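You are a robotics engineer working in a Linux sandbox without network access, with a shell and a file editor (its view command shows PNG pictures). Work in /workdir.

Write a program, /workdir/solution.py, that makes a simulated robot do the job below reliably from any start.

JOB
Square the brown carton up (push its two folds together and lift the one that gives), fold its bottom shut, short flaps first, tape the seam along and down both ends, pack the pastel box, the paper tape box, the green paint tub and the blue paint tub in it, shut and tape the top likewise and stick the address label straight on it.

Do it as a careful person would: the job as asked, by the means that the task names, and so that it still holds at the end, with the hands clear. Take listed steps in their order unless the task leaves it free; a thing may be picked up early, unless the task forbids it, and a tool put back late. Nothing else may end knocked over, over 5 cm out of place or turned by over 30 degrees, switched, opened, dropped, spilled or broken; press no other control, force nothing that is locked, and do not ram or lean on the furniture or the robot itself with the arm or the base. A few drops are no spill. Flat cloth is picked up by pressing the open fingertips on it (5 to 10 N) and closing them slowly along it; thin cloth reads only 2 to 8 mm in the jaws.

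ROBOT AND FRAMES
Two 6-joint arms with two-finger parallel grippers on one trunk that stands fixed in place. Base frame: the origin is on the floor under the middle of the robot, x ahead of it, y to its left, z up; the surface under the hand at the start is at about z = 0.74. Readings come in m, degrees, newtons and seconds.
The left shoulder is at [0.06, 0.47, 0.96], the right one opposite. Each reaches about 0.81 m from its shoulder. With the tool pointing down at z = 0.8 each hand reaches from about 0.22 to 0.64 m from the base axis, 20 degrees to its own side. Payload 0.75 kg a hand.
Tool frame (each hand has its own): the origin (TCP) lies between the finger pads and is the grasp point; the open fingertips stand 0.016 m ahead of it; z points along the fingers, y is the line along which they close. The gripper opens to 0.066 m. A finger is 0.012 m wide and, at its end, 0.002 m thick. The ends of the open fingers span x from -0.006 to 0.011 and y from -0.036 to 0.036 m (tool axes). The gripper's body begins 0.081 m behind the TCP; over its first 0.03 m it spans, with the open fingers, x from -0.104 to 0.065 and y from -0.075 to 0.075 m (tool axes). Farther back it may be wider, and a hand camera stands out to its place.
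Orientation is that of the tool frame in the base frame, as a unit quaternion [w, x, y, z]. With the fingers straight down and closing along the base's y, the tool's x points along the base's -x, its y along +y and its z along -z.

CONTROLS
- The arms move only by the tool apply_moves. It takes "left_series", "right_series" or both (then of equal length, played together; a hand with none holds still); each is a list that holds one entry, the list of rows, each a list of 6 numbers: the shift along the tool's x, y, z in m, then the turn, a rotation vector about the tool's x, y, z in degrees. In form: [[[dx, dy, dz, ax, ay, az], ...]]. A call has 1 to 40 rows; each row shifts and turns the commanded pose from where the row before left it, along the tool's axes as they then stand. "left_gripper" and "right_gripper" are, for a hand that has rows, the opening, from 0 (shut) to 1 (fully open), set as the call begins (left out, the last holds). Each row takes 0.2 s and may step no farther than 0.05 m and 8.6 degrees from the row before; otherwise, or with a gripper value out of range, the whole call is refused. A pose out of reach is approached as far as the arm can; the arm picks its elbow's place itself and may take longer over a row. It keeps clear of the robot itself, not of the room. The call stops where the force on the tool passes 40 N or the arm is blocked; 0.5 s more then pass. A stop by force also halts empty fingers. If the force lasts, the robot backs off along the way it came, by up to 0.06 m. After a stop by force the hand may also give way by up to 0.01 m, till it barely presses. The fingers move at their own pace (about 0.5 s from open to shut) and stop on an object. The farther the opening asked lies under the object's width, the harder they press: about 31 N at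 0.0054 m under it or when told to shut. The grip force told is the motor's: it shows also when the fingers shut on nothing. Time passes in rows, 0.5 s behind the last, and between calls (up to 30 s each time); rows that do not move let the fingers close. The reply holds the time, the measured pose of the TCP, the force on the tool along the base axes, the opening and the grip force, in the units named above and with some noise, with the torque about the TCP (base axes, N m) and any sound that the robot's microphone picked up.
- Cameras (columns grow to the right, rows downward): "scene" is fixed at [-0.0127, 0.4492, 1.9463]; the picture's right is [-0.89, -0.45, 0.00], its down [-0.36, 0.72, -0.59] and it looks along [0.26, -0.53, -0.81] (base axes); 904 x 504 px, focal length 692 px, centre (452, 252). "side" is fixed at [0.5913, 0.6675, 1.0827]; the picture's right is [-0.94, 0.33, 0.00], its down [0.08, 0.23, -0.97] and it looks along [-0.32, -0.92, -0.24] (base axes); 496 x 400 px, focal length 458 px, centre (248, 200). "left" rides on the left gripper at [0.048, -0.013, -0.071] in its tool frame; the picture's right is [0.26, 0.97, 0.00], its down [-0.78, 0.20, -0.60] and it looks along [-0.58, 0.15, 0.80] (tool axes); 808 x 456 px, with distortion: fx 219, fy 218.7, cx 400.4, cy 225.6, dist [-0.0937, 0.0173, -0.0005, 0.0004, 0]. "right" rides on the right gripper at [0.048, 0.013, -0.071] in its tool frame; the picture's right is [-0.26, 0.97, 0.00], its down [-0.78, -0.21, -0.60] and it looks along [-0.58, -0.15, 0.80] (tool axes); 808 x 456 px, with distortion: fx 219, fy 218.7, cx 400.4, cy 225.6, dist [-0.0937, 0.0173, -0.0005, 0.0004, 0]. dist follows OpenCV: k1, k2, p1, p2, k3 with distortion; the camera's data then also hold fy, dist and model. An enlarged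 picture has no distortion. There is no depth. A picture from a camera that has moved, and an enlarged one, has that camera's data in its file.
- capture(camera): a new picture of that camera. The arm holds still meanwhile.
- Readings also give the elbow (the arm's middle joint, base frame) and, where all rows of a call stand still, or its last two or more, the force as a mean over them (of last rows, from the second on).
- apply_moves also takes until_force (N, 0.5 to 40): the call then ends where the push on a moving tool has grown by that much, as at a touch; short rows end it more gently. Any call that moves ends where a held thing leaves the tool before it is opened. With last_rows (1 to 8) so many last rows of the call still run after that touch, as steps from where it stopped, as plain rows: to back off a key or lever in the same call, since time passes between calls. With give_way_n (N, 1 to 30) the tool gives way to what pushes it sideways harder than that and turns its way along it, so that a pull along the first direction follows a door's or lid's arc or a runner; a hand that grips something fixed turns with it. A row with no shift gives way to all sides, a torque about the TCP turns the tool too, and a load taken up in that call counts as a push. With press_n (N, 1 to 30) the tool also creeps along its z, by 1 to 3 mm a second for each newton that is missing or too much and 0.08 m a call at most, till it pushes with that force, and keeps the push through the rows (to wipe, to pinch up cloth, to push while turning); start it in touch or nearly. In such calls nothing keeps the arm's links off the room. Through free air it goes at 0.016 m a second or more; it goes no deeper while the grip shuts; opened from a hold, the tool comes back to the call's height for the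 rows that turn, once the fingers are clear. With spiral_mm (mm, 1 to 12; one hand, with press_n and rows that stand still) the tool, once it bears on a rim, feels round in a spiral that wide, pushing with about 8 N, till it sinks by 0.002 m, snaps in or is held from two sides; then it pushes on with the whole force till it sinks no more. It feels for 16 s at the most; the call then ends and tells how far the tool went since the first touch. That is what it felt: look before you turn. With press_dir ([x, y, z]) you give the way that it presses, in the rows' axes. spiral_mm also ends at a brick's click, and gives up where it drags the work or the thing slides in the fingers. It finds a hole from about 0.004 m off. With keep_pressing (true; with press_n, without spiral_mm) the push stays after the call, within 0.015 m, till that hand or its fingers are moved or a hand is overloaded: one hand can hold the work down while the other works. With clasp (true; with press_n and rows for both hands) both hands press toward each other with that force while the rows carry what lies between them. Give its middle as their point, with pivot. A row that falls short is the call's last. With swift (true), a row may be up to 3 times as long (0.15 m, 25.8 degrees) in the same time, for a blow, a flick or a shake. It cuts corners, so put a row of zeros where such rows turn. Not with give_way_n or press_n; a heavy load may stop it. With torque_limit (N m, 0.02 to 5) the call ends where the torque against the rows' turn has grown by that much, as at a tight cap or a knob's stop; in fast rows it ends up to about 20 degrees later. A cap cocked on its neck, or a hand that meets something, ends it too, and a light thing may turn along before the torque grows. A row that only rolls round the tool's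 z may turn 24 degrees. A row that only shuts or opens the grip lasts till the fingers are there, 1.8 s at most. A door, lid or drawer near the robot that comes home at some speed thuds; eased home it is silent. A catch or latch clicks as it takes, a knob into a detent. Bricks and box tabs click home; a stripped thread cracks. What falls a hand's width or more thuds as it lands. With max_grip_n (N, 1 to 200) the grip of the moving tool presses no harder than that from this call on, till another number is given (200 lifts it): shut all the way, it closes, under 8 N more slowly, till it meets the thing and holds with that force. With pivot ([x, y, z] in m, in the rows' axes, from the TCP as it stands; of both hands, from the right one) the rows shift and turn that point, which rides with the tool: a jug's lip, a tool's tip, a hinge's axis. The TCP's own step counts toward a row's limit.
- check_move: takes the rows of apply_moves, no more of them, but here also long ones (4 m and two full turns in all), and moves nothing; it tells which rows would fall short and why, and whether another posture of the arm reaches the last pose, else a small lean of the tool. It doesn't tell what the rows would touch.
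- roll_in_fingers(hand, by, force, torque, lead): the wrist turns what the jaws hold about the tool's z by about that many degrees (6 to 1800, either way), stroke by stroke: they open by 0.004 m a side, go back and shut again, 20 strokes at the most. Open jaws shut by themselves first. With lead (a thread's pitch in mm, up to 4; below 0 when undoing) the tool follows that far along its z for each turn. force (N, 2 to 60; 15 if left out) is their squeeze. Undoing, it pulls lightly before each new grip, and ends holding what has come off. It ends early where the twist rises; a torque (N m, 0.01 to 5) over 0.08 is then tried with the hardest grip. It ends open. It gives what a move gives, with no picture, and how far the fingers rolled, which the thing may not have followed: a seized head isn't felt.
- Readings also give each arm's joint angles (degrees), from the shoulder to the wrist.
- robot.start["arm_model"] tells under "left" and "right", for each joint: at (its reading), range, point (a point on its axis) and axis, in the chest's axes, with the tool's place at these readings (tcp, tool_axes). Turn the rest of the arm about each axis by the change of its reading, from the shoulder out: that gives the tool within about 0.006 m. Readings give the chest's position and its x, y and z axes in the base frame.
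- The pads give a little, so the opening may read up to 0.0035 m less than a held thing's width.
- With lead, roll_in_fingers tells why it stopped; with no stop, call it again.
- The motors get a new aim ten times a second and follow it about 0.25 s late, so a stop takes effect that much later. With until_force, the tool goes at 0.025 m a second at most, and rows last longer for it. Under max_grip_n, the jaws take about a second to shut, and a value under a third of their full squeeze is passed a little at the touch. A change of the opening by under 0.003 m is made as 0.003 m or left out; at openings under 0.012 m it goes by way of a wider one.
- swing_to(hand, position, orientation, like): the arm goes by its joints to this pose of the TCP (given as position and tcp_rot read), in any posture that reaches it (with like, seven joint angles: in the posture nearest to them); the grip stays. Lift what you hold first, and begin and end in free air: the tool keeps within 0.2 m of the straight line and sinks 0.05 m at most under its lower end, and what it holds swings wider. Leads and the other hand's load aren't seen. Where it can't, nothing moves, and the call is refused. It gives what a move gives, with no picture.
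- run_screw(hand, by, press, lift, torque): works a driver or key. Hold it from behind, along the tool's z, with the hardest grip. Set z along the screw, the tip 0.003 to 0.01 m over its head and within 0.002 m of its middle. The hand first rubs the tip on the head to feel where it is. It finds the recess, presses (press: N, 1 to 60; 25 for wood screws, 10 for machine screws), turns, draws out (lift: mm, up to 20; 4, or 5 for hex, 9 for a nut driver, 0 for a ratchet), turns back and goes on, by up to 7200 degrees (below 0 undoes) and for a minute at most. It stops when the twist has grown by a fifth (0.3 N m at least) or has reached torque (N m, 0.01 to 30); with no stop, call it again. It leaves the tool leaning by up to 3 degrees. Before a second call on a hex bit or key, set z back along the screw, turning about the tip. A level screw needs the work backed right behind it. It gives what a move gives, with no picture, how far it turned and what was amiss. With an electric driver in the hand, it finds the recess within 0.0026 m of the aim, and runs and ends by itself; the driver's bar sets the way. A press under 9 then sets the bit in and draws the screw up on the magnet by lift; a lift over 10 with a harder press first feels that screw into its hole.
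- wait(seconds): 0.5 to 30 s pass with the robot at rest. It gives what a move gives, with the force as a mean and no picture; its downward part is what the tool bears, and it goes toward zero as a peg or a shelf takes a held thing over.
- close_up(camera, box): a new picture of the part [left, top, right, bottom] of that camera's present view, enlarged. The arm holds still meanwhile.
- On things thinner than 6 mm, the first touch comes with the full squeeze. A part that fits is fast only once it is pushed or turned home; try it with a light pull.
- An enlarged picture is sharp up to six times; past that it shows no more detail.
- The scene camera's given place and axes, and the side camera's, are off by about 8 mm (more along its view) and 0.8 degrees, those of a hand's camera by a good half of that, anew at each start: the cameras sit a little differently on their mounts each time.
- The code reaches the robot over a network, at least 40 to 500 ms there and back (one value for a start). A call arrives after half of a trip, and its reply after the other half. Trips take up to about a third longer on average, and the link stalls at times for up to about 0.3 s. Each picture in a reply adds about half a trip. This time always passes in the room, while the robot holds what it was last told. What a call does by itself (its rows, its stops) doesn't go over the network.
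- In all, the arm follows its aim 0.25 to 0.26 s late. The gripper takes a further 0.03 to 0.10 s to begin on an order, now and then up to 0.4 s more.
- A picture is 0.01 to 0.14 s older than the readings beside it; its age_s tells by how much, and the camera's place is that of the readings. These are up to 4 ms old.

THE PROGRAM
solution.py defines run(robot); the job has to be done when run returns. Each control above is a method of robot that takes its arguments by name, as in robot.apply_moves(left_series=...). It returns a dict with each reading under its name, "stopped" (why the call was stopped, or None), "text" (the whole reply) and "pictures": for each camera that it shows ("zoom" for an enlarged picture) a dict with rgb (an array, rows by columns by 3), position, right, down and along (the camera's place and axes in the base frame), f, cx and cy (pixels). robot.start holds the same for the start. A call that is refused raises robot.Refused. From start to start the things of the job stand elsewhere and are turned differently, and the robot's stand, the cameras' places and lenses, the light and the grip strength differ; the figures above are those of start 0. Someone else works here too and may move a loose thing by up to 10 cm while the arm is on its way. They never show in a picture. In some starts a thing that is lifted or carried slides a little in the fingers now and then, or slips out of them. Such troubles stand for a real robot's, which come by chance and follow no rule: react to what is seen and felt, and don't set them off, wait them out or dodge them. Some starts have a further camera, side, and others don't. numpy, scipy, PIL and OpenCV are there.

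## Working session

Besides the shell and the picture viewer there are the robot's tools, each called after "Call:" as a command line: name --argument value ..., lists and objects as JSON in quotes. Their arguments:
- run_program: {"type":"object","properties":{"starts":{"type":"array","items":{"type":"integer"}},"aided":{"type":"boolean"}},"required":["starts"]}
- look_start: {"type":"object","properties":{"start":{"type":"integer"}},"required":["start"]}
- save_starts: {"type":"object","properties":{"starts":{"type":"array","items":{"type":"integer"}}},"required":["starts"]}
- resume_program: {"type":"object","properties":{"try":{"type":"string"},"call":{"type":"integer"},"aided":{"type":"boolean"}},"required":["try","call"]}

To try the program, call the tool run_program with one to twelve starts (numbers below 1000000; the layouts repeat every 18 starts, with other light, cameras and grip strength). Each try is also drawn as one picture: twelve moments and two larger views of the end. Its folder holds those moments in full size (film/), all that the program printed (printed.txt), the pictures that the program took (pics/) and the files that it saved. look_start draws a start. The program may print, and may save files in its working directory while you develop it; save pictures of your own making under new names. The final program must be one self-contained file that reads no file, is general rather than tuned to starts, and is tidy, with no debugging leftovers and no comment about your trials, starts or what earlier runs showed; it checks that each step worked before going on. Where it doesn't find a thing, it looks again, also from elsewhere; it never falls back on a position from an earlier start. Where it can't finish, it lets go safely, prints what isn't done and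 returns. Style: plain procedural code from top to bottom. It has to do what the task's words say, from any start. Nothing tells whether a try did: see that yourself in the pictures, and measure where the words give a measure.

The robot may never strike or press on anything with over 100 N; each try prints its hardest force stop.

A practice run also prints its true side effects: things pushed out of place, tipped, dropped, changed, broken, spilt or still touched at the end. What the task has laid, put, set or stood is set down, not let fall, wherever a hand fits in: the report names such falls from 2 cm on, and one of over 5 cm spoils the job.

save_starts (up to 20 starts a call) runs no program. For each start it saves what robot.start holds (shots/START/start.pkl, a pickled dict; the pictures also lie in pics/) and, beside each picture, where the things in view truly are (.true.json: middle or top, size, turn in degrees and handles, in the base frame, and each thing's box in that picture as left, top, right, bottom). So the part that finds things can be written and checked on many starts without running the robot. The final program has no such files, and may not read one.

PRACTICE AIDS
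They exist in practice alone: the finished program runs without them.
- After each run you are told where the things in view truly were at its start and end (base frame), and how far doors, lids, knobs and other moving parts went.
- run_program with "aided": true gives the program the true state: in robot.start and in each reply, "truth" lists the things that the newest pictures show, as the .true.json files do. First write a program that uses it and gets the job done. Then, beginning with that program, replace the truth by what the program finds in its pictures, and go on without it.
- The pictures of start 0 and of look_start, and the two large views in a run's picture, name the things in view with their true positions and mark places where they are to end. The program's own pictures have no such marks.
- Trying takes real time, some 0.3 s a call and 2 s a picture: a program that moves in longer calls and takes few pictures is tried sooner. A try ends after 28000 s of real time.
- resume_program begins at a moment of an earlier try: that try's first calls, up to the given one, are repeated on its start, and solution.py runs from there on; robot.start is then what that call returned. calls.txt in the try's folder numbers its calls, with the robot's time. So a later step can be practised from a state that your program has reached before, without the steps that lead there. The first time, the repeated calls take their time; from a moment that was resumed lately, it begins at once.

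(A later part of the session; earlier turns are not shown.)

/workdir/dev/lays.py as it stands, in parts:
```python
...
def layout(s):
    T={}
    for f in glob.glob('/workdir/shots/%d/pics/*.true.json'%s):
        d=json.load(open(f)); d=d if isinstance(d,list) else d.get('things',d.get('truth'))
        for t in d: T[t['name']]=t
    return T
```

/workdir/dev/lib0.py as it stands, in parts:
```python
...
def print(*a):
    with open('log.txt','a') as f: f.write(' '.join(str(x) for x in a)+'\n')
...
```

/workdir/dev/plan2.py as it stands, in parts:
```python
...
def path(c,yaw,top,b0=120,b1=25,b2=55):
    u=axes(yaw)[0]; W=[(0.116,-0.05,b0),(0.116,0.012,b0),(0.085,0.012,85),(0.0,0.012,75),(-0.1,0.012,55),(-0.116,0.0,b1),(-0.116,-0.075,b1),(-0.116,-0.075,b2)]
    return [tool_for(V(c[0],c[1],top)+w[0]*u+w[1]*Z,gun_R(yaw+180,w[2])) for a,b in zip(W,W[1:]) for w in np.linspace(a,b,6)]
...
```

```bash
cd /workdir && for f in p5 e17 e21 f1; do echo "#### $f"; cat dev/$f.py; done; cat dev/z.sh dev/last.sh
```

```text
#### p5
@guarded
def run(robot):
    begin(robot); x,y,yaw=S['seen','flat carton']; c=V(x,y,TABLE)
    push_folds(c,yaw,2,0); tell('free')
    c,yaw,shear=find_lying([84,2,20,50]); overlay('tube'); tell(); t=S['truth']['brown carton']; log('true',t['centre'],t['yaw']); S['tube']=c,yaw,shear; mark('c')
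#### e17
def run(robot):
    begin(robot); T=(0.002,0,0.015)
    c=V(0.323,-0.113,0.74); yaw=-87; u=rot(Z,yaw)@X; v=np.cross(Z,u)
    def at(th,dz=0,du=0):
        co,si=cs(th); R=aim(yaw+180,0,90)
        K=c+(0.102+0.135*co+du)*u+(0.006+0.135*si+dz)*Z
        return at_tip(K,R,(0.002,-0.009*np.sign(R[:,1]@u),-0.002))
    way('right',[at(a,-0.008-(a-74)*0.0002) for a in (85,95,105,113)],step=0.005,hold=1); carton_truth('over')
    pause(30); carton_truth('held')
    way('right',[at(a,-0.008) for a in np.arange(103,44,-10)]+[at(45,0.02,0.03)],step=0.005,hold=1,quiet=True); carton_truth('  back')
    go('left',S['cmd','left'][0]-0.07*u-0.015*Z,step=0.004); carton_truth('down')
    pause(10); see('free')
    c,yaw=front(); u=rot(Z,yaw)@X; v=np.cross(Z,u)
    up('left',0.12); up('right',0.05)
    mark('a')
    M=c+0.09*Z+0.09*np.cos(np.radians(lw()))*u
    RL=aim(yaw,90,-90); RR=aim(yaw+180,90,90)
    jump('left',M-0.16*u+0.08*Z,RL); jump('right',M+0.16*u+0.08*Z,RR)
    move(left=(M-0.14*u,RL),right=(M+0.14*u,RR),grip=dict(left=0.066,right=0.066),step=0.02)
    fine('left',M-0.125*u,RL); fine('right',M+0.125*u,RR); carton_truth('near')
    mark('b')
    r=move(left=(None,None),right=(None,None),hold=12,press_n=8,clasp=True,pivot=[0,0,0.12]); carton_truth('clasp')
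    snap('scene')
    mark('c')
    def carry(shift,turn,n,force=8):
        pr,Rr=S['at','right']; pl,Rl=S['at','left']; mid=(pr+pl)/2; args={}
        for h,R in (('left',Rl),('right',Rr)):
            rows=[]
            for k in range(n):
                rows.append([float(a) for a in np.r_[R.T@shift/n,R.T@turn/n]])
                R=Rot.from_rotvec(np.radians(turn/n)).as_matrix()@R
            args[h+'_series']=[rows]
        r=call('apply_moves',press_n=force,clasp=True,pivot=[float(a) for a in Rr.T@(mid-pr)],**args)
        for h in HANDS: S['cmd',h]=S['at',h]
        show('carry '+str(r['stopped'])); carton_truth()
    carry(0.08*Z,0*Z,6); snap('scene')
    carry(0*Z,-90*u,14); snap('scene')
    mark('d')
#### e21
def run(robot):
    begin(robot); T=(0.002,0,0.015)
    c,yaw=box(); u=rot(Z,yaw)@X
    R={-1:aim(yaw,22,-90),1:aim(yaw+180,22,90)}
    def inner(s,du,dz,g):
        """inner fingertip du inside the hinge, dz above it"""
        return at_tip(c+(0.047+dz)*Z+s*u*(0.098-du),R[s],(0.002,-g/2*np.sign(R[s][:,1]@u*s),0.016))
    move(left=(S['cmd','left'][0]+0.05*Z-0.02*u,None),right=(S['cmd','right'][0]+0.05*Z+0.02*u,None),quiet=True,grip=dict(left=0.066,right=0.066))
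    fine('left',*inner(-1,0.04,0.04,0.066)); fine('right',*inner(1,0.04,0.04,0.066))
    def both(L,g,**k): return move(left=[inner(-1,*a,g) for a in L],right=[inner(1,*a,g) for a in L],step=0.006,hold=1,grip=dict(left=g,right=g),**k)
    both([(0.04,0.0),(0.035,-0.025)],0.066); box_truth('down')
    for g in (0.05,0.04,0.03,0.024,0.019,0.015):
        both([(min(0.035,g*0.93-0.004),-0.025)],g); box_truth('gap %g'%g)
    snap('scene'); snap('right')
    pause(15); box_truth('held'); show()
    move(left=(None,None),right=(None,None),grip=dict(left=0.05,right=0.05),hold=3,quiet=True); box_truth('open')
    move(left=(S['cmd','left'][0]+0.06*Z,None),right=(S['cmd','right'][0]+0.06*Z,None),quiet=True,step=0.01); box_truth('up')
    move(left=(S['cmd','left'][0]+0.08*Z-0.08*u,None),right=(S['cmd','right'][0]+0.08*Z+0.08*u,None),quiet=True)
    pause(20); snap('scene'); box_truth('20s')
    mark('b')
#### f1
ROLLER=V(0.1415,-0.051,0.0); GRIP=V(-0.055,-0.015,0.0)
def gun_R(dyaw,beta):
    d=axes(dyaw)[0]; c,s=cs(beta); x=-d*c-Z*s; y=-d*s+Z*c; return np.c_[x,y,np.cross(x,y)]
def tool_for(roller,G,gam=45): return roller+G@(GRIP-ROLLER), G@aim(0,gam,180)
def run(robot):
    begin(robot); show('start')
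    c,yaw=true_box()
    def pinch(c,yaw,dz=0): return (c-0.072*axes(yaw)[1]+(0.09+dz)*Z,aim(yaw,0,180))
    go('right',pinch(c,yaw,0.05),grip=0.04); show('over','right'); settle('right'); show('settled','right')
    go('right',pinch(c,yaw),step=0.015); show('down','right'); go('right',grip=0,hold=2); tell('pinched')
    c1=V(0.33,-0.10,c[2]); go('right',pinch(c1,-25),step=0.01,turn=3); show('turned','right'); tell()
    go('right',grip=0.04,hold=1); shift('right',0.08*Z); tell('free')
    c,yaw=true_box(); u,v=axes(yaw); LOW=V(0.010,0,0.016)
    R={1:aim(yaw-90,65),-1:aim(yaw+90,55)}; du={1:-0.025,-1:0.045}
    def tip(s,ph,r,dz=0):
        co,si=cs(ph); return put(c+du[s]*u+0.0505*Z+s*v*(0.0718-r*si+0.002*co)+(r*co+0.002*si+dz)*Z,R[s],LOW)
    shift('right',-0.1*v+0.03*Z,grip=0)
    swing('right',(tip(-1,-15,0.055)[0]-0.05*v+0.04*Z,R[-1])); swing('left',(tip(1,-15,0.055)[0]+0.05*v+0.06*Z,R[1]),grip=OPEN); show('swung')
    move(dict(left=tip(1,-15,0.055),right=tip(-1,-15,0.055))); show('near'); settle(*HANDS); show('settled')
    rad=lambda a:0.055-0.012*min(max(a,0),90)/90
    for L in ((0,15,30),(45,60),(75,90),(95,)):
        move(dict(left=[tip(1,a,rad(a)) for a in L],right=[tip(-1,a,rad(a)) for a in L]),step=0.008); tell('fold %d'%L[-1])
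    show('folded'); wait(10); show('waited'); tell()
    go('left',tip(1,90,0.05,0.005),tip(1,90,0.097,0.005),tip(1,90,0.097,-0.005),step=0.006); tell('crossed'); show('crossed')
    shift('right',0.06*Z,step=0.01); shift('right',-0.12*v+0.08*Z); tell('one hand'); peek('scene'); peek('left')
    mark('a')
    G=rot(Z,4); g=V(.437,-.494,.769); p,Rg=g+G@GRIP-0.002*Z,G@aim(0,10,180)
    swing('right',(p+0.2*Z,Rg),grip=0.05); go('right',(p-0.045*Rg[:,2],Rg)); show('pre','right'); settle('right'); go('right',(p,Rg),step=0.015); show('at','right')
    go('right',grip=0,hold=2); tell_of('gun')
    S['load','right']=0.3
    go('right',(p+0.2*Z,Rg),step=0.015); show('lifted','right'); tell_of('gun'); peek('scene'); peek('right')
    mark('b')
    for be in (120,90):
        P=c+0.15*u+0.1*Z
        if be==120: swing('right',tool_for(P-0.12*v,gun_R(yaw+180,100)))
        go('right',tool_for(P,gun_R(yaw+180,be))); show('be %d'%be,'right'); settle('right'); show('settled','right'); peek('side',P+0.1*Z,0.4); tell_of('gun')
        p,Rt=S['at','right']; t=S['truth'].get('blue tape gun')
        if t: log('centre in tool',ints(Rt.T@(V(*t['centre'])-p)*1000),'model',ints(aim(0,45,180).T@-GRIP*1000),'trim',S['trim','right'].round(2))
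    tell(); mark('c')
#!/bin/bash
# z.sh n cols [pattern] : montage of the last n pictures of the last run, cells 400 px wide
R=$(/workdir/dev/last.sh); python3 - "$1" "$2" $(ls $R/pics/*${3:-zoom}*.png | grep -v /000_) <<'P'
import sys
from PIL import Image, ImageDraw
n,cols=int(sys.argv[1]),int(sys.argv[2]); fs=sys.argv[3:][-n:]; W,H=400,290
M=Image.new('RGB',(W*cols,H*((len(fs)+cols-1)//cols)))
for k,f in enumerate(fs):
    im=Image.open(f).convert('RGB'); im.thumbnail((W,H),Image.LANCZOS); d=ImageDraw.Draw(im); d.rectangle([0,0,60,11],fill='black'); d.text((2,0),f.split('/')[-1][:-4],fill='yellow'); M.paste(im,(k%cols*W,k//cols*H))
M.save('/workdir/pics/a.png')
P
#!/bin/bash
ls -d /workdir/runs/* | sort -V | tail -${1:-1} | head -1
```

View /workdir/runs/076_start11/fit_0200_tube.png

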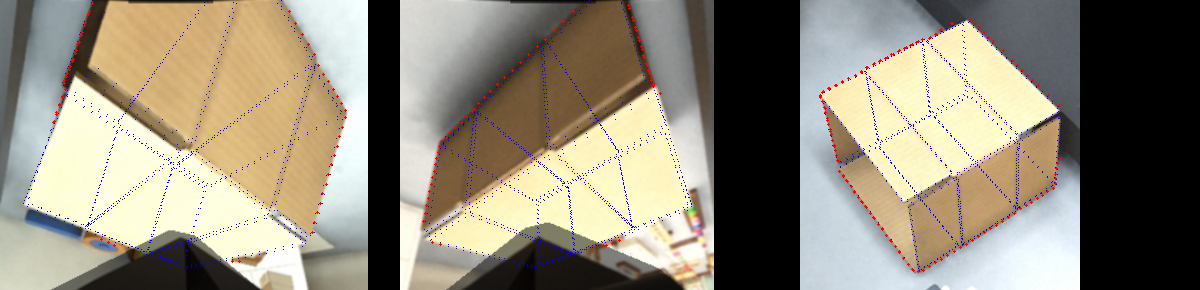

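```bash
cd /workdir && for f in f2 f4 g1 g5 h1 h2; do echo "#### $f"; cat dev/$f.py; done; cat runs/076_start11/log.txt
```

```text
#### f2
ROLLER=V(0.1415,-0.051,0.0); GRIP=V(-0.060,-0.015,-0.006)
def gun_R(dyaw,beta):
    d=axes(dyaw)[0]; c,s=cs(beta); x=-d*c-Z*s; y=-d*s+Z*c; return np.c_[x,y,np.cross(x,y)]
def tool_for(roller,G,gam=50): return roller+G@(GRIP-ROLLER), G@aim(0,gam,180)
def inhand():
    p,Rt=S['at','right']; t=S['truth'].get('blue tape gun')
    if t: log('       gun in tool',ints(Rt.T@(V(*t['centre'])-p)*1000),'tilt',t['tilt'],t['foot_top_z'])
def run(robot):
    begin(robot); S['load','right']=0.35
    shift('left',0.09*Z,step=0.01); tell('off')
    c,yaw=true_box(); u,v=axes(yaw); LOW=V(0.010,0,0.016); top=c+0.0523*Z
    RH=aim(yaw,40)
    swing('left',put(top-0.06*u+0.09*Z,RH,LOW)); settle('left'); tell('over')
    go('left',put(top-0.06*u,RH,LOW),step=0.008,hold=2); show('down','left'); tell()
    for F in (14,18,22,26):
        S['push','left']=-F*Z; go('left',hold=5); show('push %d'%F,'left'); tell()
        if lag('left')[2]<0.002: break
    c,yaw=true_box(); u,v=axes(yaw); top=c+0.0523*Z
    def at(pu,pz,be,pv=0): return tool_for(top+pu*u+pv*v+pz*Z,gun_R(yaw+180,be))
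    def to(*W,**k):
        S['heard']=[]; go('right',*[at(*w) for w in W],step=0.005,turn=2,**k); show('to %d %d %d'%(W[-1][0]*1000,W[-1][1]*1000,W[-1][2]),'right')
    swing('right',at(0.13,0.05,100,-0.13)); go('right',at(0.135,0.03,105))
    to((0.13,-0.045,110)); settle('right'); inhand()
    mark('a')
    for pu in np.arange(0.108,0.075,-0.006):
        to((pu,-0.045,110))
        if S['heard'] or S['gap','right']>0.0223: break
    inhand(); tell()
    to((pu,-0.025,110)); to((pu+0.002,-0.005,110)); to((0.106,0.012,108),(0.10,0.024,102),(0.088,0.024,95)); peek('side',top+0.1*u,0.12)
    to((0.088,0.012,92)); peek('side',top+0.1*u,0.12)
    S['push','right']=-4*Z
    to((0.06,0.012,86)); to((0.04,0.012,82)); peek('side',top+0.08*u,0.12); peek('scene',top+0.05*u,0.2); tell(); inhand()
    mark('b')
    if S['gap','right']>0.023: return
    S['push','left']=0*Z; shift('left',0.04*Z,step=0.008); tell('holder off')
    RS=aim(yaw-90,50)
    go('left',(goal('left')[0]+0.1*v-0.02*u,None)); swing('left',put(top+0.09*v+0.04*Z,RS,LOW)); go('left',put(top+0.056*v+0.012*Z,RS,LOW)); settle('left')
    go('left',put(top+0.056*v,RS,LOW),step=0.005); S['push','left']=-10*Z; go('left',hold=3); show('side','left'); tell()
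    to((0.0,0.012,76)); to((-0.05,0.012,66)); to((-0.095,0.012,50)); peek('side',top-0.08*u,0.15); inhand(); tell()
    mark('c')
    S['push','right']=3*(u-Z); to((-0.108,0.010,40),(-0.1156,0.0,30)); peek('side',top-0.1*u,0.15)
    S['push','right']=5*u; to((-0.1136,-0.03,25)); to((-0.1136,-0.07,25)); peek('side',top-0.1*u-0.03*Z,0.2); tell()
    mark('d')
    for be in (35,42,48,54,60):
        to((-0.1136,-0.07,be))
        if 'snap' in S['heard']: break
    peek('side',top-0.1*u-0.03*Z,0.2); tell()
    S['push','right']=0*u; to((-0.15,-0.06,50)); peek('side',top-0.1*u-0.03*Z,0.2); peek('scene',c,0.3)
    mark('e')
#### f4
ROLLER=V(0.1415,-0.051,0.0); GRIP=V(-0.060,-0.015,-0.006)
def gun_R(dyaw,beta):
    d=axes(dyaw)[0]; c,s=cs(beta); x=-d*c-Z*s; y=-d*s+Z*c; return np.c_[x,y,np.cross(x,y)]
def tool_for(roller,G,gam=50): return roller+G@(GRIP-ROLLER), G@aim(0,gam,180)
def inhand():
    p,Rt=S['at','right']; t=S['truth'].get('blue tape gun')
    if t: log('       gun in tool',ints(Rt.T@(V(*t['centre'])-p)*1000),'tilt',t['tilt'],t['foot_top_z'])
def run(robot):
    begin(robot); wait(0.5)
    c,yaw=V(.329,-.105,.861),-18; u,v=axes(yaw); top=c+0.0523*Z
    def at(pu,pz,be,pv=0): return tool_for(top+pu*u+pv*v+pz*Z,gun_R(yaw+180,be))
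    def to(*W,**k):
        S['heard']=[]; go('right',*[at(*w) for w in W],step=0.005,turn=2,**k); show('to %d %d %d'%(W[-1][0]*1000,W[-1][1]*1000,W[-1][2]),'right')
    pk=lambda:peek('side',top-0.11*u-0.03*Z,0.16)
    S['push','left']=-16*Z; go('left',hold=2)
    to((-0.102,-0.015,36)); to((-0.098,-0.02,36))
    to((-0.098,-0.035,36)); to((-0.098,-0.045,36)); pk(); tell(); inhand()
    for be in (46,54,62,70,78,86):
        to((-0.098,-0.045,be)); pk()
        if 'snap' in S['heard']: break
    tell(); inhand()
    to((-0.15,-0.04,be)); pk()
#### g1
def rest(h):
    s=1 if h=='left' else -1
    if goal(h)[0][2]<1.03: go(h,(V(*goal(h)[0][:2],1.03),None))
    swing(h,(V(0.3,0.36*s,1.05),aim(-20*s,0)))
def lay_gun(g,gyaw):
    G=rot(Z,gyaw); R=G@aim(0,10,180); nose=g+G@V(0.153,-0.015,-0.029)
    arc=[(nose+G@rot(Y,t)@V(-0.208,0,0.027),R) for t in (40,32,24,16,8,0)]
    swing('right',(arc[0][0]+0.08*Z,R)); tell_of('gun')
    go('right',*arc,step=0.012); S['load','right']=0; show('laid','right'); tell_of('gun')
    go('right',grip=0.05,hold=2); shift('right',-0.1*R[:,2]); tell_of('gun')
def flip(c,yaw,c1,yaw1):
    side={'left':1,'right':-1}
    def hand(h,m,t,gap=0.0):
        s=side[h]; y=yaw+(yaw1-yaw)*t/180; v=axes(y)[1]
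        R=rot(v,-t)@aim(y-90*s,82+20*t/180,180)
        return put(m+0.017*(rot(v,-t)@-Z)+s*v*(0.0736+gap),R)
    def squeeze(F,y):
        for h in HANDS: S['push',h]=-F*side[h]*axes(y)[1]
    for h in HANDS: swing(h,hand(h,c+0.12*Z,0,0.04),grip=OPEN)
    move({h:[hand(h,c,0,0.025),hand(h,c,0,0.012)] for h in HANDS}); settle(*HANDS); show('near'); tell()
    move({h:hand(h,c,0) for h in HANDS},step=0.004); squeeze(8,(yaw+yaw1)/2)
    move({h:hand(h,c,0,-0.001) for h in HANDS},hold=1); tell()
    high=V(c[0],c[1],0.945); high1=V(c1[0],c1[1],0.945)
    move({h:hand(h,high,0) for h in HANDS},step=0.012); show('up'); tell()
    if true_box()[0][2]<0.92: return 1
    move({h:[hand(h,high+(high1-high)*t/180,t) for t in range(5,91,5)] for h in HANDS}); show('half'); tell(); peek('scene')
    move({h:[hand(h,high+(high1-high)*t/180,t) for t in range(95,181,5)] for h in HANDS}); show('over'); tell()
    move({h:hand(h,c1+0.015*Z,180) for h in HANDS},step=0.015); tell(); move({h:hand(h,c1-0.001*Z,180) for h in HANDS},step=0.005); show('down'); tell(); peek('scene')
    squeeze(0,0)
    move({h:[hand(h,c1,180,0.015),hand(h,c1+0.05*Z,180,0.04),hand(h,c1+0.2*Z,180,0.04)] for h in HANDS},step=0.015); tell('free')
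def splay(c,yaw):
    u,v=axes(yaw); side={'left':1,'right':-1}
    def tip(h,a,r=0.055):
        co,si=cs(a); s=side[h]
        return put(c+0.0505*Z+s*v*(0.0718-r*si)+r*co*Z,aim(yaw-90*s,25))
    for h in HANDS:
        p,R=tip(h,12); swing(h,(p+0.06*Z,R),grip=0)
    settle(*HANDS); show('over')
    move({h:tip(h,12) for h in HANDS},step=0.01); tell('in')
    for L in ((0,-15,-30),(-45,-60),(-75,-92)):
        move({h:[tip(h,a) for a in L] for h in HANDS},step=0.008); tell('out %d'%L[-1])
    show('splayed'); peek('scene',c,0.35); wait(10); tell()
    move({h:[tip(h,a) for a in (-75,-60,-45)]+[tip(h,-30,0.07),tip(h,-15,0.14)] for h in HANDS},step=0.01); tell('free')
def run(robot):
    begin(robot)
    if flip(V(.330,-.108,.861),-17,V(0.305,-0.04,0.7923),-5): return
    mark('b')
    c,yaw=true_box(); yaw=wrap(yaw,180)
    splay(c,yaw); rest('right'); rest('left'); wait(10); peek('scene',c,0.35); tell(); mark('c')
#### g5
SIDE={'left':1,'right':-1}
def rest(h):
    s=SIDE[h]
    if goal(h)[0][2]<1.03: go(h,(V(*goal(h)[0][:2],1.03),None))
    swing(h,(V(0.3,0.36*s,1.05),aim(-20*s,0)))
def jaw(h,c,yaw,a,r=0.058):
    co,si=cs(a); s=SIDE[h]
    return c+0.0505*Z+s*axes(yaw)[1]*(0.0718+r*si)+r*co*Z,aim(yaw-90*s,a,-90*s)
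def splay(c,yaw):
    J=lambda h,a,r=0.058:jaw(h,c,yaw,a,r)
    for h in HANDS: swing(h,(J(h,15,0.11)[0]+0.02*Z,J(h,15)[1]),grip=0.05)
    settle(*HANDS)
    move({h:[(J(h,15)[0]+0.04*Z,None),J(h,15)] for h in HANDS},step=0.01)
    move({h:(None,None) for h in HANDS},grip=dict(left=0,right=0),hold=2)
    move({h:[J(h,a) for a in range(25,96,10)] for h in HANDS},step=0.008); wait(12); tell()
    let_flap('left',c,yaw)
def let_flap(h,c,yaw):
    J=lambda a,r=0.058:jaw(h,c,yaw,a,r)
    go(h,*[J(a) for a in (85,75,65,57)],step=0.01); go(h,grip=0.03,hold=1)
    go(h,J(57,0.1),(J(57,0.1)[0]+0.08*Z,None),step=0.015); tell('free')
def reach(h,P,R):
    side=axes(heading(P-shoulder(h)))[1]
    for a in range(0,40,2):
        p,Q=put(P,rot(side,-a)@R)
        if np.linalg.norm(p-0.2*Q[:,2]-shoulder(h))<0.597: break
    return p,Q
def take_up(h,P,yaw,height,pitch):
    R=aim(yaw,pitch); top=P+height/2*Z
    swing(h,reach(h,V(*P[:2],0.98),R),grip=OPEN); go(h,put(top+0.02*Z,R)); settle(h)
    go(h,put(top-0.013*Z,R),step=0.01); go(h,grip=0,hold=4,max_grip_n=12); show('gripped',h)
    go(h,put(top+0.02*Z,R),step=0.01); go(h,reach(h,V(*P[:2],0.98),R))
def lower_in(h,c,yaw,pu,pv,height,width,pitch,tilt):
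    u,v=axes(yaw); R=rot(v,-tilt*np.sign(pu))@aim(yaw-90,pitch); P=c+pu*u+pv*v
    co,si=cs(tilt); low=(0.748 if pu else 0.745)+(height-0.013)*co+width/2*si
    at=lambda z:reach(h,V(*P[:2],z),R)
    swing(h,at(0.98)); go(h,*[at(z) for z in (0.94,0.9,0.87)]); settle(h); show('above',h)
    go(h,at(low+0.02),step=0.015); go(h,at(low),step=0.004); show('down'); tell(); peek('scene',c,0.25)
    go(h,grip=min(OPEN,width+0.012),hold=2); go(h,*[at(z) for z in (low+0.03,0.84,0.87,0.9,0.94,0.98)],step=0.015)
def run(robot):
    begin(robot); c,yaw=V(0.306,-0.042,0.7923),-6
    splay(c,yaw); go('left',(V(*goal('left')[0][:2],1.0),None)); mark('a'); c=V(0.304,-0.042,0.7923)
    for n,P,y,ht,w,pu,pv,pitch,tilt in (('pastel',V(.066,.208,.843),-91,0.02,0.052,0.058,-0.010,4,22),('paper tape',V(.4,.196,.755),-26,0.03,0.048,-0.053,-0.010,4,22),('blue paint',V(.068,.115,.8535),-90,0.041,0.044,0,-0.038,10,0)):
        take_up('left',P,y,ht,pitch); lower_in('left',c,yaw,pu,pv,ht,w,pitch,tilt); peek('left'); tell_of(n); tell()
    mark('b')
#### h1
def run(robot):
    begin(robot); h='left'
    L=V(.535,.093,.815); w=axes(24)[0]; R=aim(4,68,90); d=axes(4)[0]
    P=L-0.029*w
    show('start'); tell()
    go(h,(V(*goal(h)[0][:2],1.03),None))
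    swing(h,put(P-0.05*d+0.12*Z,R),grip=0.03); go(h,put(P-0.05*d+0.005*Z,R)); settle(h); show('before',h); peek('left'); peek('side',L,0.2); tell_of('label')
    go(h,put(P,R),step=0.008); show('at',h); peek('left'); peek('side',L,0.2); tell_of('label'); mark('a')
    go(h,grip=0,hold=3); show('shut',h); peek('side',L,0.2); tell_of('label')
    go(h,put(P-0.03*w+0.005*Z,R),step=0.005); show('pulled',h); peek('side',L,0.2); tell_of('label')
    go(h,put(P-0.07*w+0.02*Z,R),step=0.005); show('pulled',h); peek('side',L,0.2); tell_of('label')
    go(h,put(P-0.08*w+0.15*Z,R),step=0.015); show('up',h); peek('side',L-0.08*w+0.15*Z,0.2); peek('left'); tell_of('label'); log(S['truth'].get('address label'))
    mark('b')
#### h2
def run(robot):
    begin(robot); h='left'; wait(0.5); tell()
    c,yaw=V(.3225,-.144,.861),-15; u,v=axes(yaw); top=c+0.0523*Z
    R=rot(Z,yaw)@rot(Y,28)@aim(-18,90,90); M=top+0.035*v
    def at(hh,back=0): return put(M+(0.045-back-np.sqrt(0.074**2-(1.1*hh)**2))*u+hh*Z,R)
    pk=lambda:peek('side',M,0.2)
    go(h,(V(*goal(h)[0][:2],1.02),None)); swing(h,(at(0.045)[0]+0.05*Z,R)); go(h,(at(0.045)[0]+0.012*Z,R)); settle(h); show('over',h); pk(); tell_of('label')
    for hh in (0.04,0.025,0.012,0.005):
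        go(h,at(hh),step=0.004); show('h %g'%hh,h); pk(); tell_of('label')
    mark('a')
    RR=aim(yaw+90,15); LOW=V(0.010,0,0.016)
    swing('right',put(M+0.03*u+0.08*Z,RR,LOW),grip=0); go('right',put(M+0.03*u+0.01*Z,RR,LOW)); settle('right'); go('right',put(M+0.03*u,RR,LOW),step=0.004)
    S['push','right']=-6*Z; go('right',hold=2); show('pressed'); pk(); tell_of('label')
    go(h,at(0.008),grip=0.008,hold=2); pk(); go(h,at(0.008,0.03),step=0.005); show('out',h); pk(); tell_of('label')
    go(h,(at(0.008,0.05)[0]+0.08*Z,R)); pk(); tell_of('label'); tell()
    S['push','right']=0*Z; shift('right',0.03*Z,step=0.006); peek('scene',M,0.15); pk()
    for pu in (0.005,-0.02,-0.037):
        go('right',put(M+pu*u+0.012*Z,RR,LOW)); go('right',put(M+pu*u,RR,LOW),step=0.004); S['push','right']=-6*Z; go('right',hold=2); S['push','right']=0*Z; shift('right',0.012*Z,step=0.006)
    shift('right',0.1*Z-0.1*v); peek('scene',M,0.15); pk(); log(S['truth'].get('address label')); tell()
    mark('b')
9 2 0,-1,2 0,13,2 | -1,1,1 1,-13,-1 shear 2.3 tilt 0
14 2 0,-1,2 -1,22,3 | -1,1,1 -1,-19,-2 shear 2.3 tilt 0
14 7 0,-1,2 -2,23,2 | -1,1,2 2,-23,1 shear 7.9 tilt 0
9 14 0,-1,2 5,9,0 | 1,1,2 4,-15,2 shear 14.6 tilt 0
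2 25 0,0,1 3,1,0 | 2,-5,0 2,-10,3 shear 11.1 tilt 5
0 35 2,2,0 3,3,0 | 3,-5,1 1,-6,2 shear 25.5 tilt 4
 187 arc 88 l 340,-49,754 lag 1,2,0 F 2,1,-2 g 0.0 q 54,49,85,62,26,1
 187 arc 88 r 334,-282,893 lag 0,0,1 F 1,-1,0 g 0.0 q 5,8,137,73,60,-49
       B  335,-160,814 yaw -91 tilt 1 lw 88.5 | B l0 r? f0 b0 | T l0 r0 f0 b0
 188 arc 111 l 339,-53,795 lag 1,2,-5 F 0,1,-2 g 0.0 q 51,46,95,112,37,-48
 188 arc 111 r 335,-263,890 lag 1,0,1 F 6,-2,0 g 0.0 q 6,13,138,82,63,-57
       B  335,-153,836 yaw -90 tilt 14 lw 110.4 | B l0 r? f0 b0 | T l0 r0 f0 b0
 189 arc 133 l 339,-72,840 lag 1,2,-3 F 0,4,-2 g 0.0 q 51,51,94,131,58,-64
 189 arc 133 r 335,-247,885 lag 0,0,1 F 3,0,-2 g 0.0 q 7,18,138,89,68,-64
       B  334,-156,860 yaw -90 tilt 29 lw 133.6 | B l0 r? f0 b0 | T l0 r0 f0 b0
       B  334,-156,860 yaw -90 tilt 30 lw 134.3 | B l0 r0 f? b0 | T l0 r0 f0 b0
       B back 334,-177,812 yaw -90 tilt 0 lw 77.0 | B l0 r0 f? b0 | T l0 r0 f0 b0
       B free 334,-178,812 yaw -90 tilt 0 lw 76.6 | B l0 r0 f? b0 | T l0 r0 f? b0
 200   fit 0.52 334,-167 -91.2 78.1
 200   fit 0.38 335,-164 -91.0 -1.6
 200   fit 0.39 335,-164 -91.0 -1.2
 200   fit 0.52 334,-167 -91.2 78.1
       B  334,-178,812 yaw -90 tilt 0 lw 76.6 | B l0 r0 f? b0 | T l0 r0 f? b0
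true [0.334, -0.161, 0.742] -90.0
MARK c 200 t 464
END call 200 t 464
```

View /workdir/start0/pics/000_scene.png

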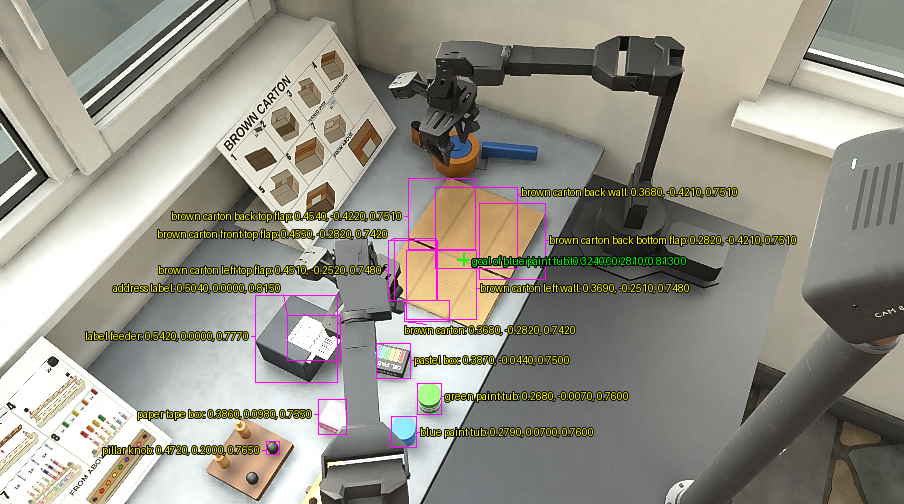

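```bash
cd /workdir && cut -c1-130 runs/054*/log.txt | head -70; echo; cut -c1-130 runs/058*/log.txt; cat dev/kin1.py; cat dev/lays.py | head -30
```

```text
       B off 330,-106,861 yaw -18 tilt 90 lw 87.2 | B l101 r99 f51 b49 | T l0 r? f? b?
       B over 330,-106,861 yaw -18 tilt 90 lw 87.2 | B l101 r99 f51 b49 | T l0 r? f? b?
 184 down l 270,-88,943 lag 0,-2,11 F 0,-4,7 g 65.7 q 80,38,66,-41,62,78
       B  329,-107,861 yaw -18 tilt 90 lw 87.2 | B l101 r99 f75 b74 | T l0 r? f? b?
 185 push 14 l 270,-85,935 lag 0,1,3 F 2,2,12 g 65.4 q 80,38,66,-41,61,78
       B  329,-105,862 yaw -18 tilt 90 lw 87.2 | B l101 r99 f86 b85 | T l0 r? f? b?
 186 push 18 l 270,-85,932 lag 0,2,0 F 2,0,14 g 65.0 q 80,38,66,-40,61,78
       B  329,-105,861 yaw -18 tilt 90 lw 87.2 | B l101 r99 f91 b91 | T l0 r? f? b?
 189 to 130 -45 110 r 552,-171,1044 lag 0,0,-2 F 13,5,0 g 21.7 q 18,37,48,42,84,-47
       gun in tool 44,-15,41 tilt 91 [0.818, 1.15]
MARK a 193 t 485
 194 to 108 -45 110 r 535,-168,1045 lag 3,-4,-1 F 0,-1,-6 g 21.7 q 19,32,56,42,80,-50
 195 to 102 -45 110 r 530,-168,1045 lag 5,-6,-1 F 19,5,1 g 21.7 q 19,31,59,42,79,-50
 196 >> apply_moves  heard: rip
 196 to 95 -45 110 r 526,-168,1045 lag 6,-8,-1 F -3,-3,-10 g 21.7 q 19,30,61,42,78,-51
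       gun in tool 44,-17,40 tilt 91 [0.818, 1.149]
       B  330,-104,861 yaw -18 tilt 90 lw 87.2 | B l101 r99 f91 b91 | T l0 r? f? b?
 197 >> apply_moves  heard: rip
 197 to 95 -25 110 r 526,-168,1064 lag 6,-8,-1 F 6,-2,-4 g 21.7 q 19,30,56,42,82,-48
 198 to 97 -5 110 r 527,-167,1085 lag 6,-6,-1 F 6,0,-4 g 22.0 q 19,31,50,42,85,-44
 199 >> apply_moves  heard: rip
 199 to 88 24 95 r 465,-142,1133 lag 0,0,-2 F -10,-5,-14 g 21.7 q 28,15,66,31,74,-44
 201 to 88 12 92 r 455,-140,1126 lag 0,0,0 F -4,-4,-8 g 21.7 q 30,11,72,29,69,-45
 203 >> apply_moves  heard: rip, rip
 203 to 60 12 86 r 408,-125,1129 lag -1,-1,0 F 3,3,2 g 21.7 q 37,3,82,22,61,-41
 204 >> apply_moves  heard: rip
 204 to 40 12 82 r 375,-116,1130 lag -1,-2,0 F 0,-2,-2 g 21.7 q 43,-2,88,16,56,-36
       B  330,-104,861 yaw -18 tilt 90 lw 87.2 | B l101 r99 f91 b91 | T l0 r? f? b?
       gun in tool 45,-17,40 tilt 91 [0.911, 1.235]
MARK b 206 t 507
       B holder off 329,-104,861 yaw -18 tilt 90 lw 87.2 | B l101 r99 f91 b91 | T l0 r? f? b?
 215 side l 347,-44,932 lag -1,1,0 F 3,-3,7 g 66.1 q 48,35,77,55,54,-89
       B  329,-104,861 yaw -18 tilt 90 lw 87.2 | B l101 r99 f91 b90 | T l? r? f? b3
 216 >> apply_moves  heard: rip, rip
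 216 to 0 12 76 r 317,-96,1130 lag 0,-2,0 F 1,1,-1 g 21.7 q 55,-8,95,1,50,-22
 217 >> apply_moves  heard: rip, rip, rip
 217 to -50 12 66 r 236,-71,1123 lag -1,-2,-2 F 0,1,2 g 21.7 q 76,-10,100,-27,52,4
 218 >> apply_moves  heard: rip, rip, rip
 218 to -95 12 50 r 144,-41,1100 lag 1,-3,-3 F 3,-9,-6 g 21.7 q 98,-3,101,-54,64,28
       gun in tool 47,-18,41 tilt 90 [0.908, 1.222]
       B  329,-105,861 yaw -18 tilt 90 lw 87.2 | B l101 r99 f91 b90 | T l? r? f? b2
MARK c 219 t 541
 220 >> apply_moves  heard: rip
 220 to -115 0 30 r 80,-19,1047 lag 8,-4,1 F 0,1,0 g 21.7 q 112,13,100,-71,79,39
 222 >> apply_moves  heard: rip
 222 to -113 -30 25 r 76,-15,1011 lag 12,-3,10 F -1,1,5 g 22.8 q 113,19,102,-76,81,43
 223 to -113 -70 25 r 76,-13,975 lag 12,-1,13 F -1,5,8 g 27.7 q 113,23,104,-77,80,46
       B  328,-107,861 yaw -18 tilt 90 lw 87.2 | B l101 r99 f91 b90 | T l? r? f? b0
MARK d 224 t 552
 225 to -113 -70 35 r 98,-21,1010 lag 13,-2,21 F -1,-2,12 g 28.1 q 109,13,107,-73,72,46
 226 to -113 -70 42 r 117,-27,1030 lag 14,-2,24 F -1,-2,12 g 28.5 q 105,7,108,-70,66,43
 227 to -113 -70 48 r 134,-33,1044 lag 14,-2,26 F -3,2,16 g 28.9 q 102,2,109,-66,61,40
 228 to -113 -70 54 r 152,-39,1059 lag 15,-3,31 F -3,-1,17 g 30.0 q 97,-2,110,-61,56,36
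 229 to -113 -70 60 r 170,-46,1070 lag 14,-4,34 F -2,-8,15 g 30.8 q 92,-6,111,-55,50,30
       B  328,-107,861 yaw -18 tilt 90 lw 87.2 | B l101 r99 f91 b90 | T l? r? f? b0
 231 >> apply_moves stopped in row 4 (right hand): the arm was blocked; the commanded pose is now the measured one
 234 to -150 -60 50 r 159,-36,1060 lag 0,0,0 F -1,2,-2 g 27.0 q 94,-3,110,-56,52,26
MARK e 236 t 567

 232 to -102 -15 36 r 95,-26,1041 lag -4,-2,-5 F -2,2,-5 g 22.0 q 108,8,104,-67,72,43
 233 >> apply_moves  heard: rip
 233 to -98 -20 36 r 97,-27,1038 lag -6,-2,-3 F -5,3,-3 g 22.0 q 108,8,105,-67,71,44
 234 >> apply_moves  heard: rip
 234 to -98 -35 36 r 97,-27,1021 lag -6,-2,-5 F -1,-5,-9 g 22.0 q 108,9,107,-68,70,47
 235 to -98 -45 36 r 97,-27,1012 lag -5,-2,-4 F -9,10,-4 g 22.0 q 108,10,108,-69,69,49
       B  330,-107,861 yaw -17 tilt None lw 87.2 | B l101 r? f91 b90 | T l0 r0 f? b2
       gun in tool 48,-14,42 tilt 91 [0.835, 1.134]
 237 >> apply_moves  heard: snap
 237 to -98 -45 46 r 125,-36,1035 lag -4,-2,-3 F -2,-1,-6 g 22.0 q 102,2,109,-61,61,44
       B  330,-108,861 yaw -17 tilt None lw 87.2 | B l101 r? f91 b90 | T l0 r0 f? b2
       gun in tool 48,-14,42 tilt 91 [0.837, 1.157]
 239 to -150 -40 46 r 79,-19,1039 lag -1,-2,-4 F 0,1,-6 g 22.0 q 108,8,102,-60,68,43
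import glob
for _f in sorted(glob.glob('/workdir/src/*.py')): exec(compile(open(_f).read(),_f,'exec'))
for _h in HANDS: S['offset',_h],S['trim',_h],S['load',_h],S['mount',_h]=np.zeros(6),np.zeros(6),0.0,np.zeros(6)
for _h in HANDS: S['push',_h]=np.zeros(3)
np.set_printoptions(suppress=True,linewidth=200)
def ints(v): return 'None' if v is None else ','.join('%d'%round(x) for x in v)
import json,glob
def layout(s):
    T={}
    for f in glob.glob('/workdir/shots/%d/pics/*.true.json'%s):
        d=json.load(open(f)); d=d if isinstance(d,list) else d.get('things',d.get('truth'))
        for t in d: T[t['name']]=t
    return T
```

```bash
cd /workdir && python3 - <<'E'
import sys; sys.path.insert(0,'dev')
from lays import layout
L=layout(0); print(list(L))
for s in range(18):
    L=layout(s)
    f=lambda n:'%4d %4d %4d'%(L[n]['centre'][0]*1000,L[n]['centre'][1]*1000,L[n]['yaw']) if n in L else '?'
    print(s,'gun',f('blue tape gun'),'| lab',f('address label'),'| feed',f('label feeder'),'| ctn',f('brown carton'))
E
```

```text
['brown carton', 'pastel box', 'brown carton inside', 'paper tape box', 'green paint tub', 'blue paint tub', 'address label', 'brown carton back wall', 'brown carton back top flap', 'label feeder', 'green brush pen cap', 'brown carton front top flap', 'brown carton back bottom flap', 'brown carton left wall', 'brown carton left top flap', 'pillar knob']
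0 gun ? | lab  504    0  -90 | feed  542    0  -90 | ctn  368 -282  -90
1 gun ? | lab  492   73  -83 | feed ? | ctn  293 -127  -77
2 gun ? | lab  595   95  -61 | feed ? | ctn  469 -119  -89
3 gun ? | lab  533  210 -113 | feed ? | ctn  339 -139  -68
4 gun  406 -571   10 | lab  520   45  -90 | feed ? | ctn  387 -195  -90
5 gun ? | lab  564  133  -94 | feed  602  131  -94 | ctn  460 -106 -103
6 gun ? | lab  555   85  -92 | feed ? | ctn  427 -101  -69
7 gun  437 -494    4 | lab  535   93  -66 | feed ? | ctn  351 -136  -66
8 gun ? | lab  517  156 -127 | feed  547  134 -127 | ctn  277  -89 -102
9 gun ? | lab  592  110  -91 | feed ? | ctn  429 -145  -95
10 gun ? | lab  574   93  -66 | feed ? | ctn  438 -145 -101
11 gun ? | lab  473   43  -87 | feed ? | ctn  453 -225  -94
12 gun ? | lab  525   83  -97 | feed  562   79  -97 | ctn  365 -162 -110
13 gun ? | lab  488   72 -109 | feed ? | ctn  323 -182  -77
14 gun ? | lab  563   50  -96 | feed ? | ctn  399 -245  -69
15 gun  402 -521   15 | lab  536   -5  -87 | feed  574   -3  -87 | ctn ?
16 gun ? | lab  515   79  -84 | feed  553   84  -84 | ctn  381 -217  -75
17 gun ? | lab  572    9  -84 | feed ? | ctn  389 -182  -88
```

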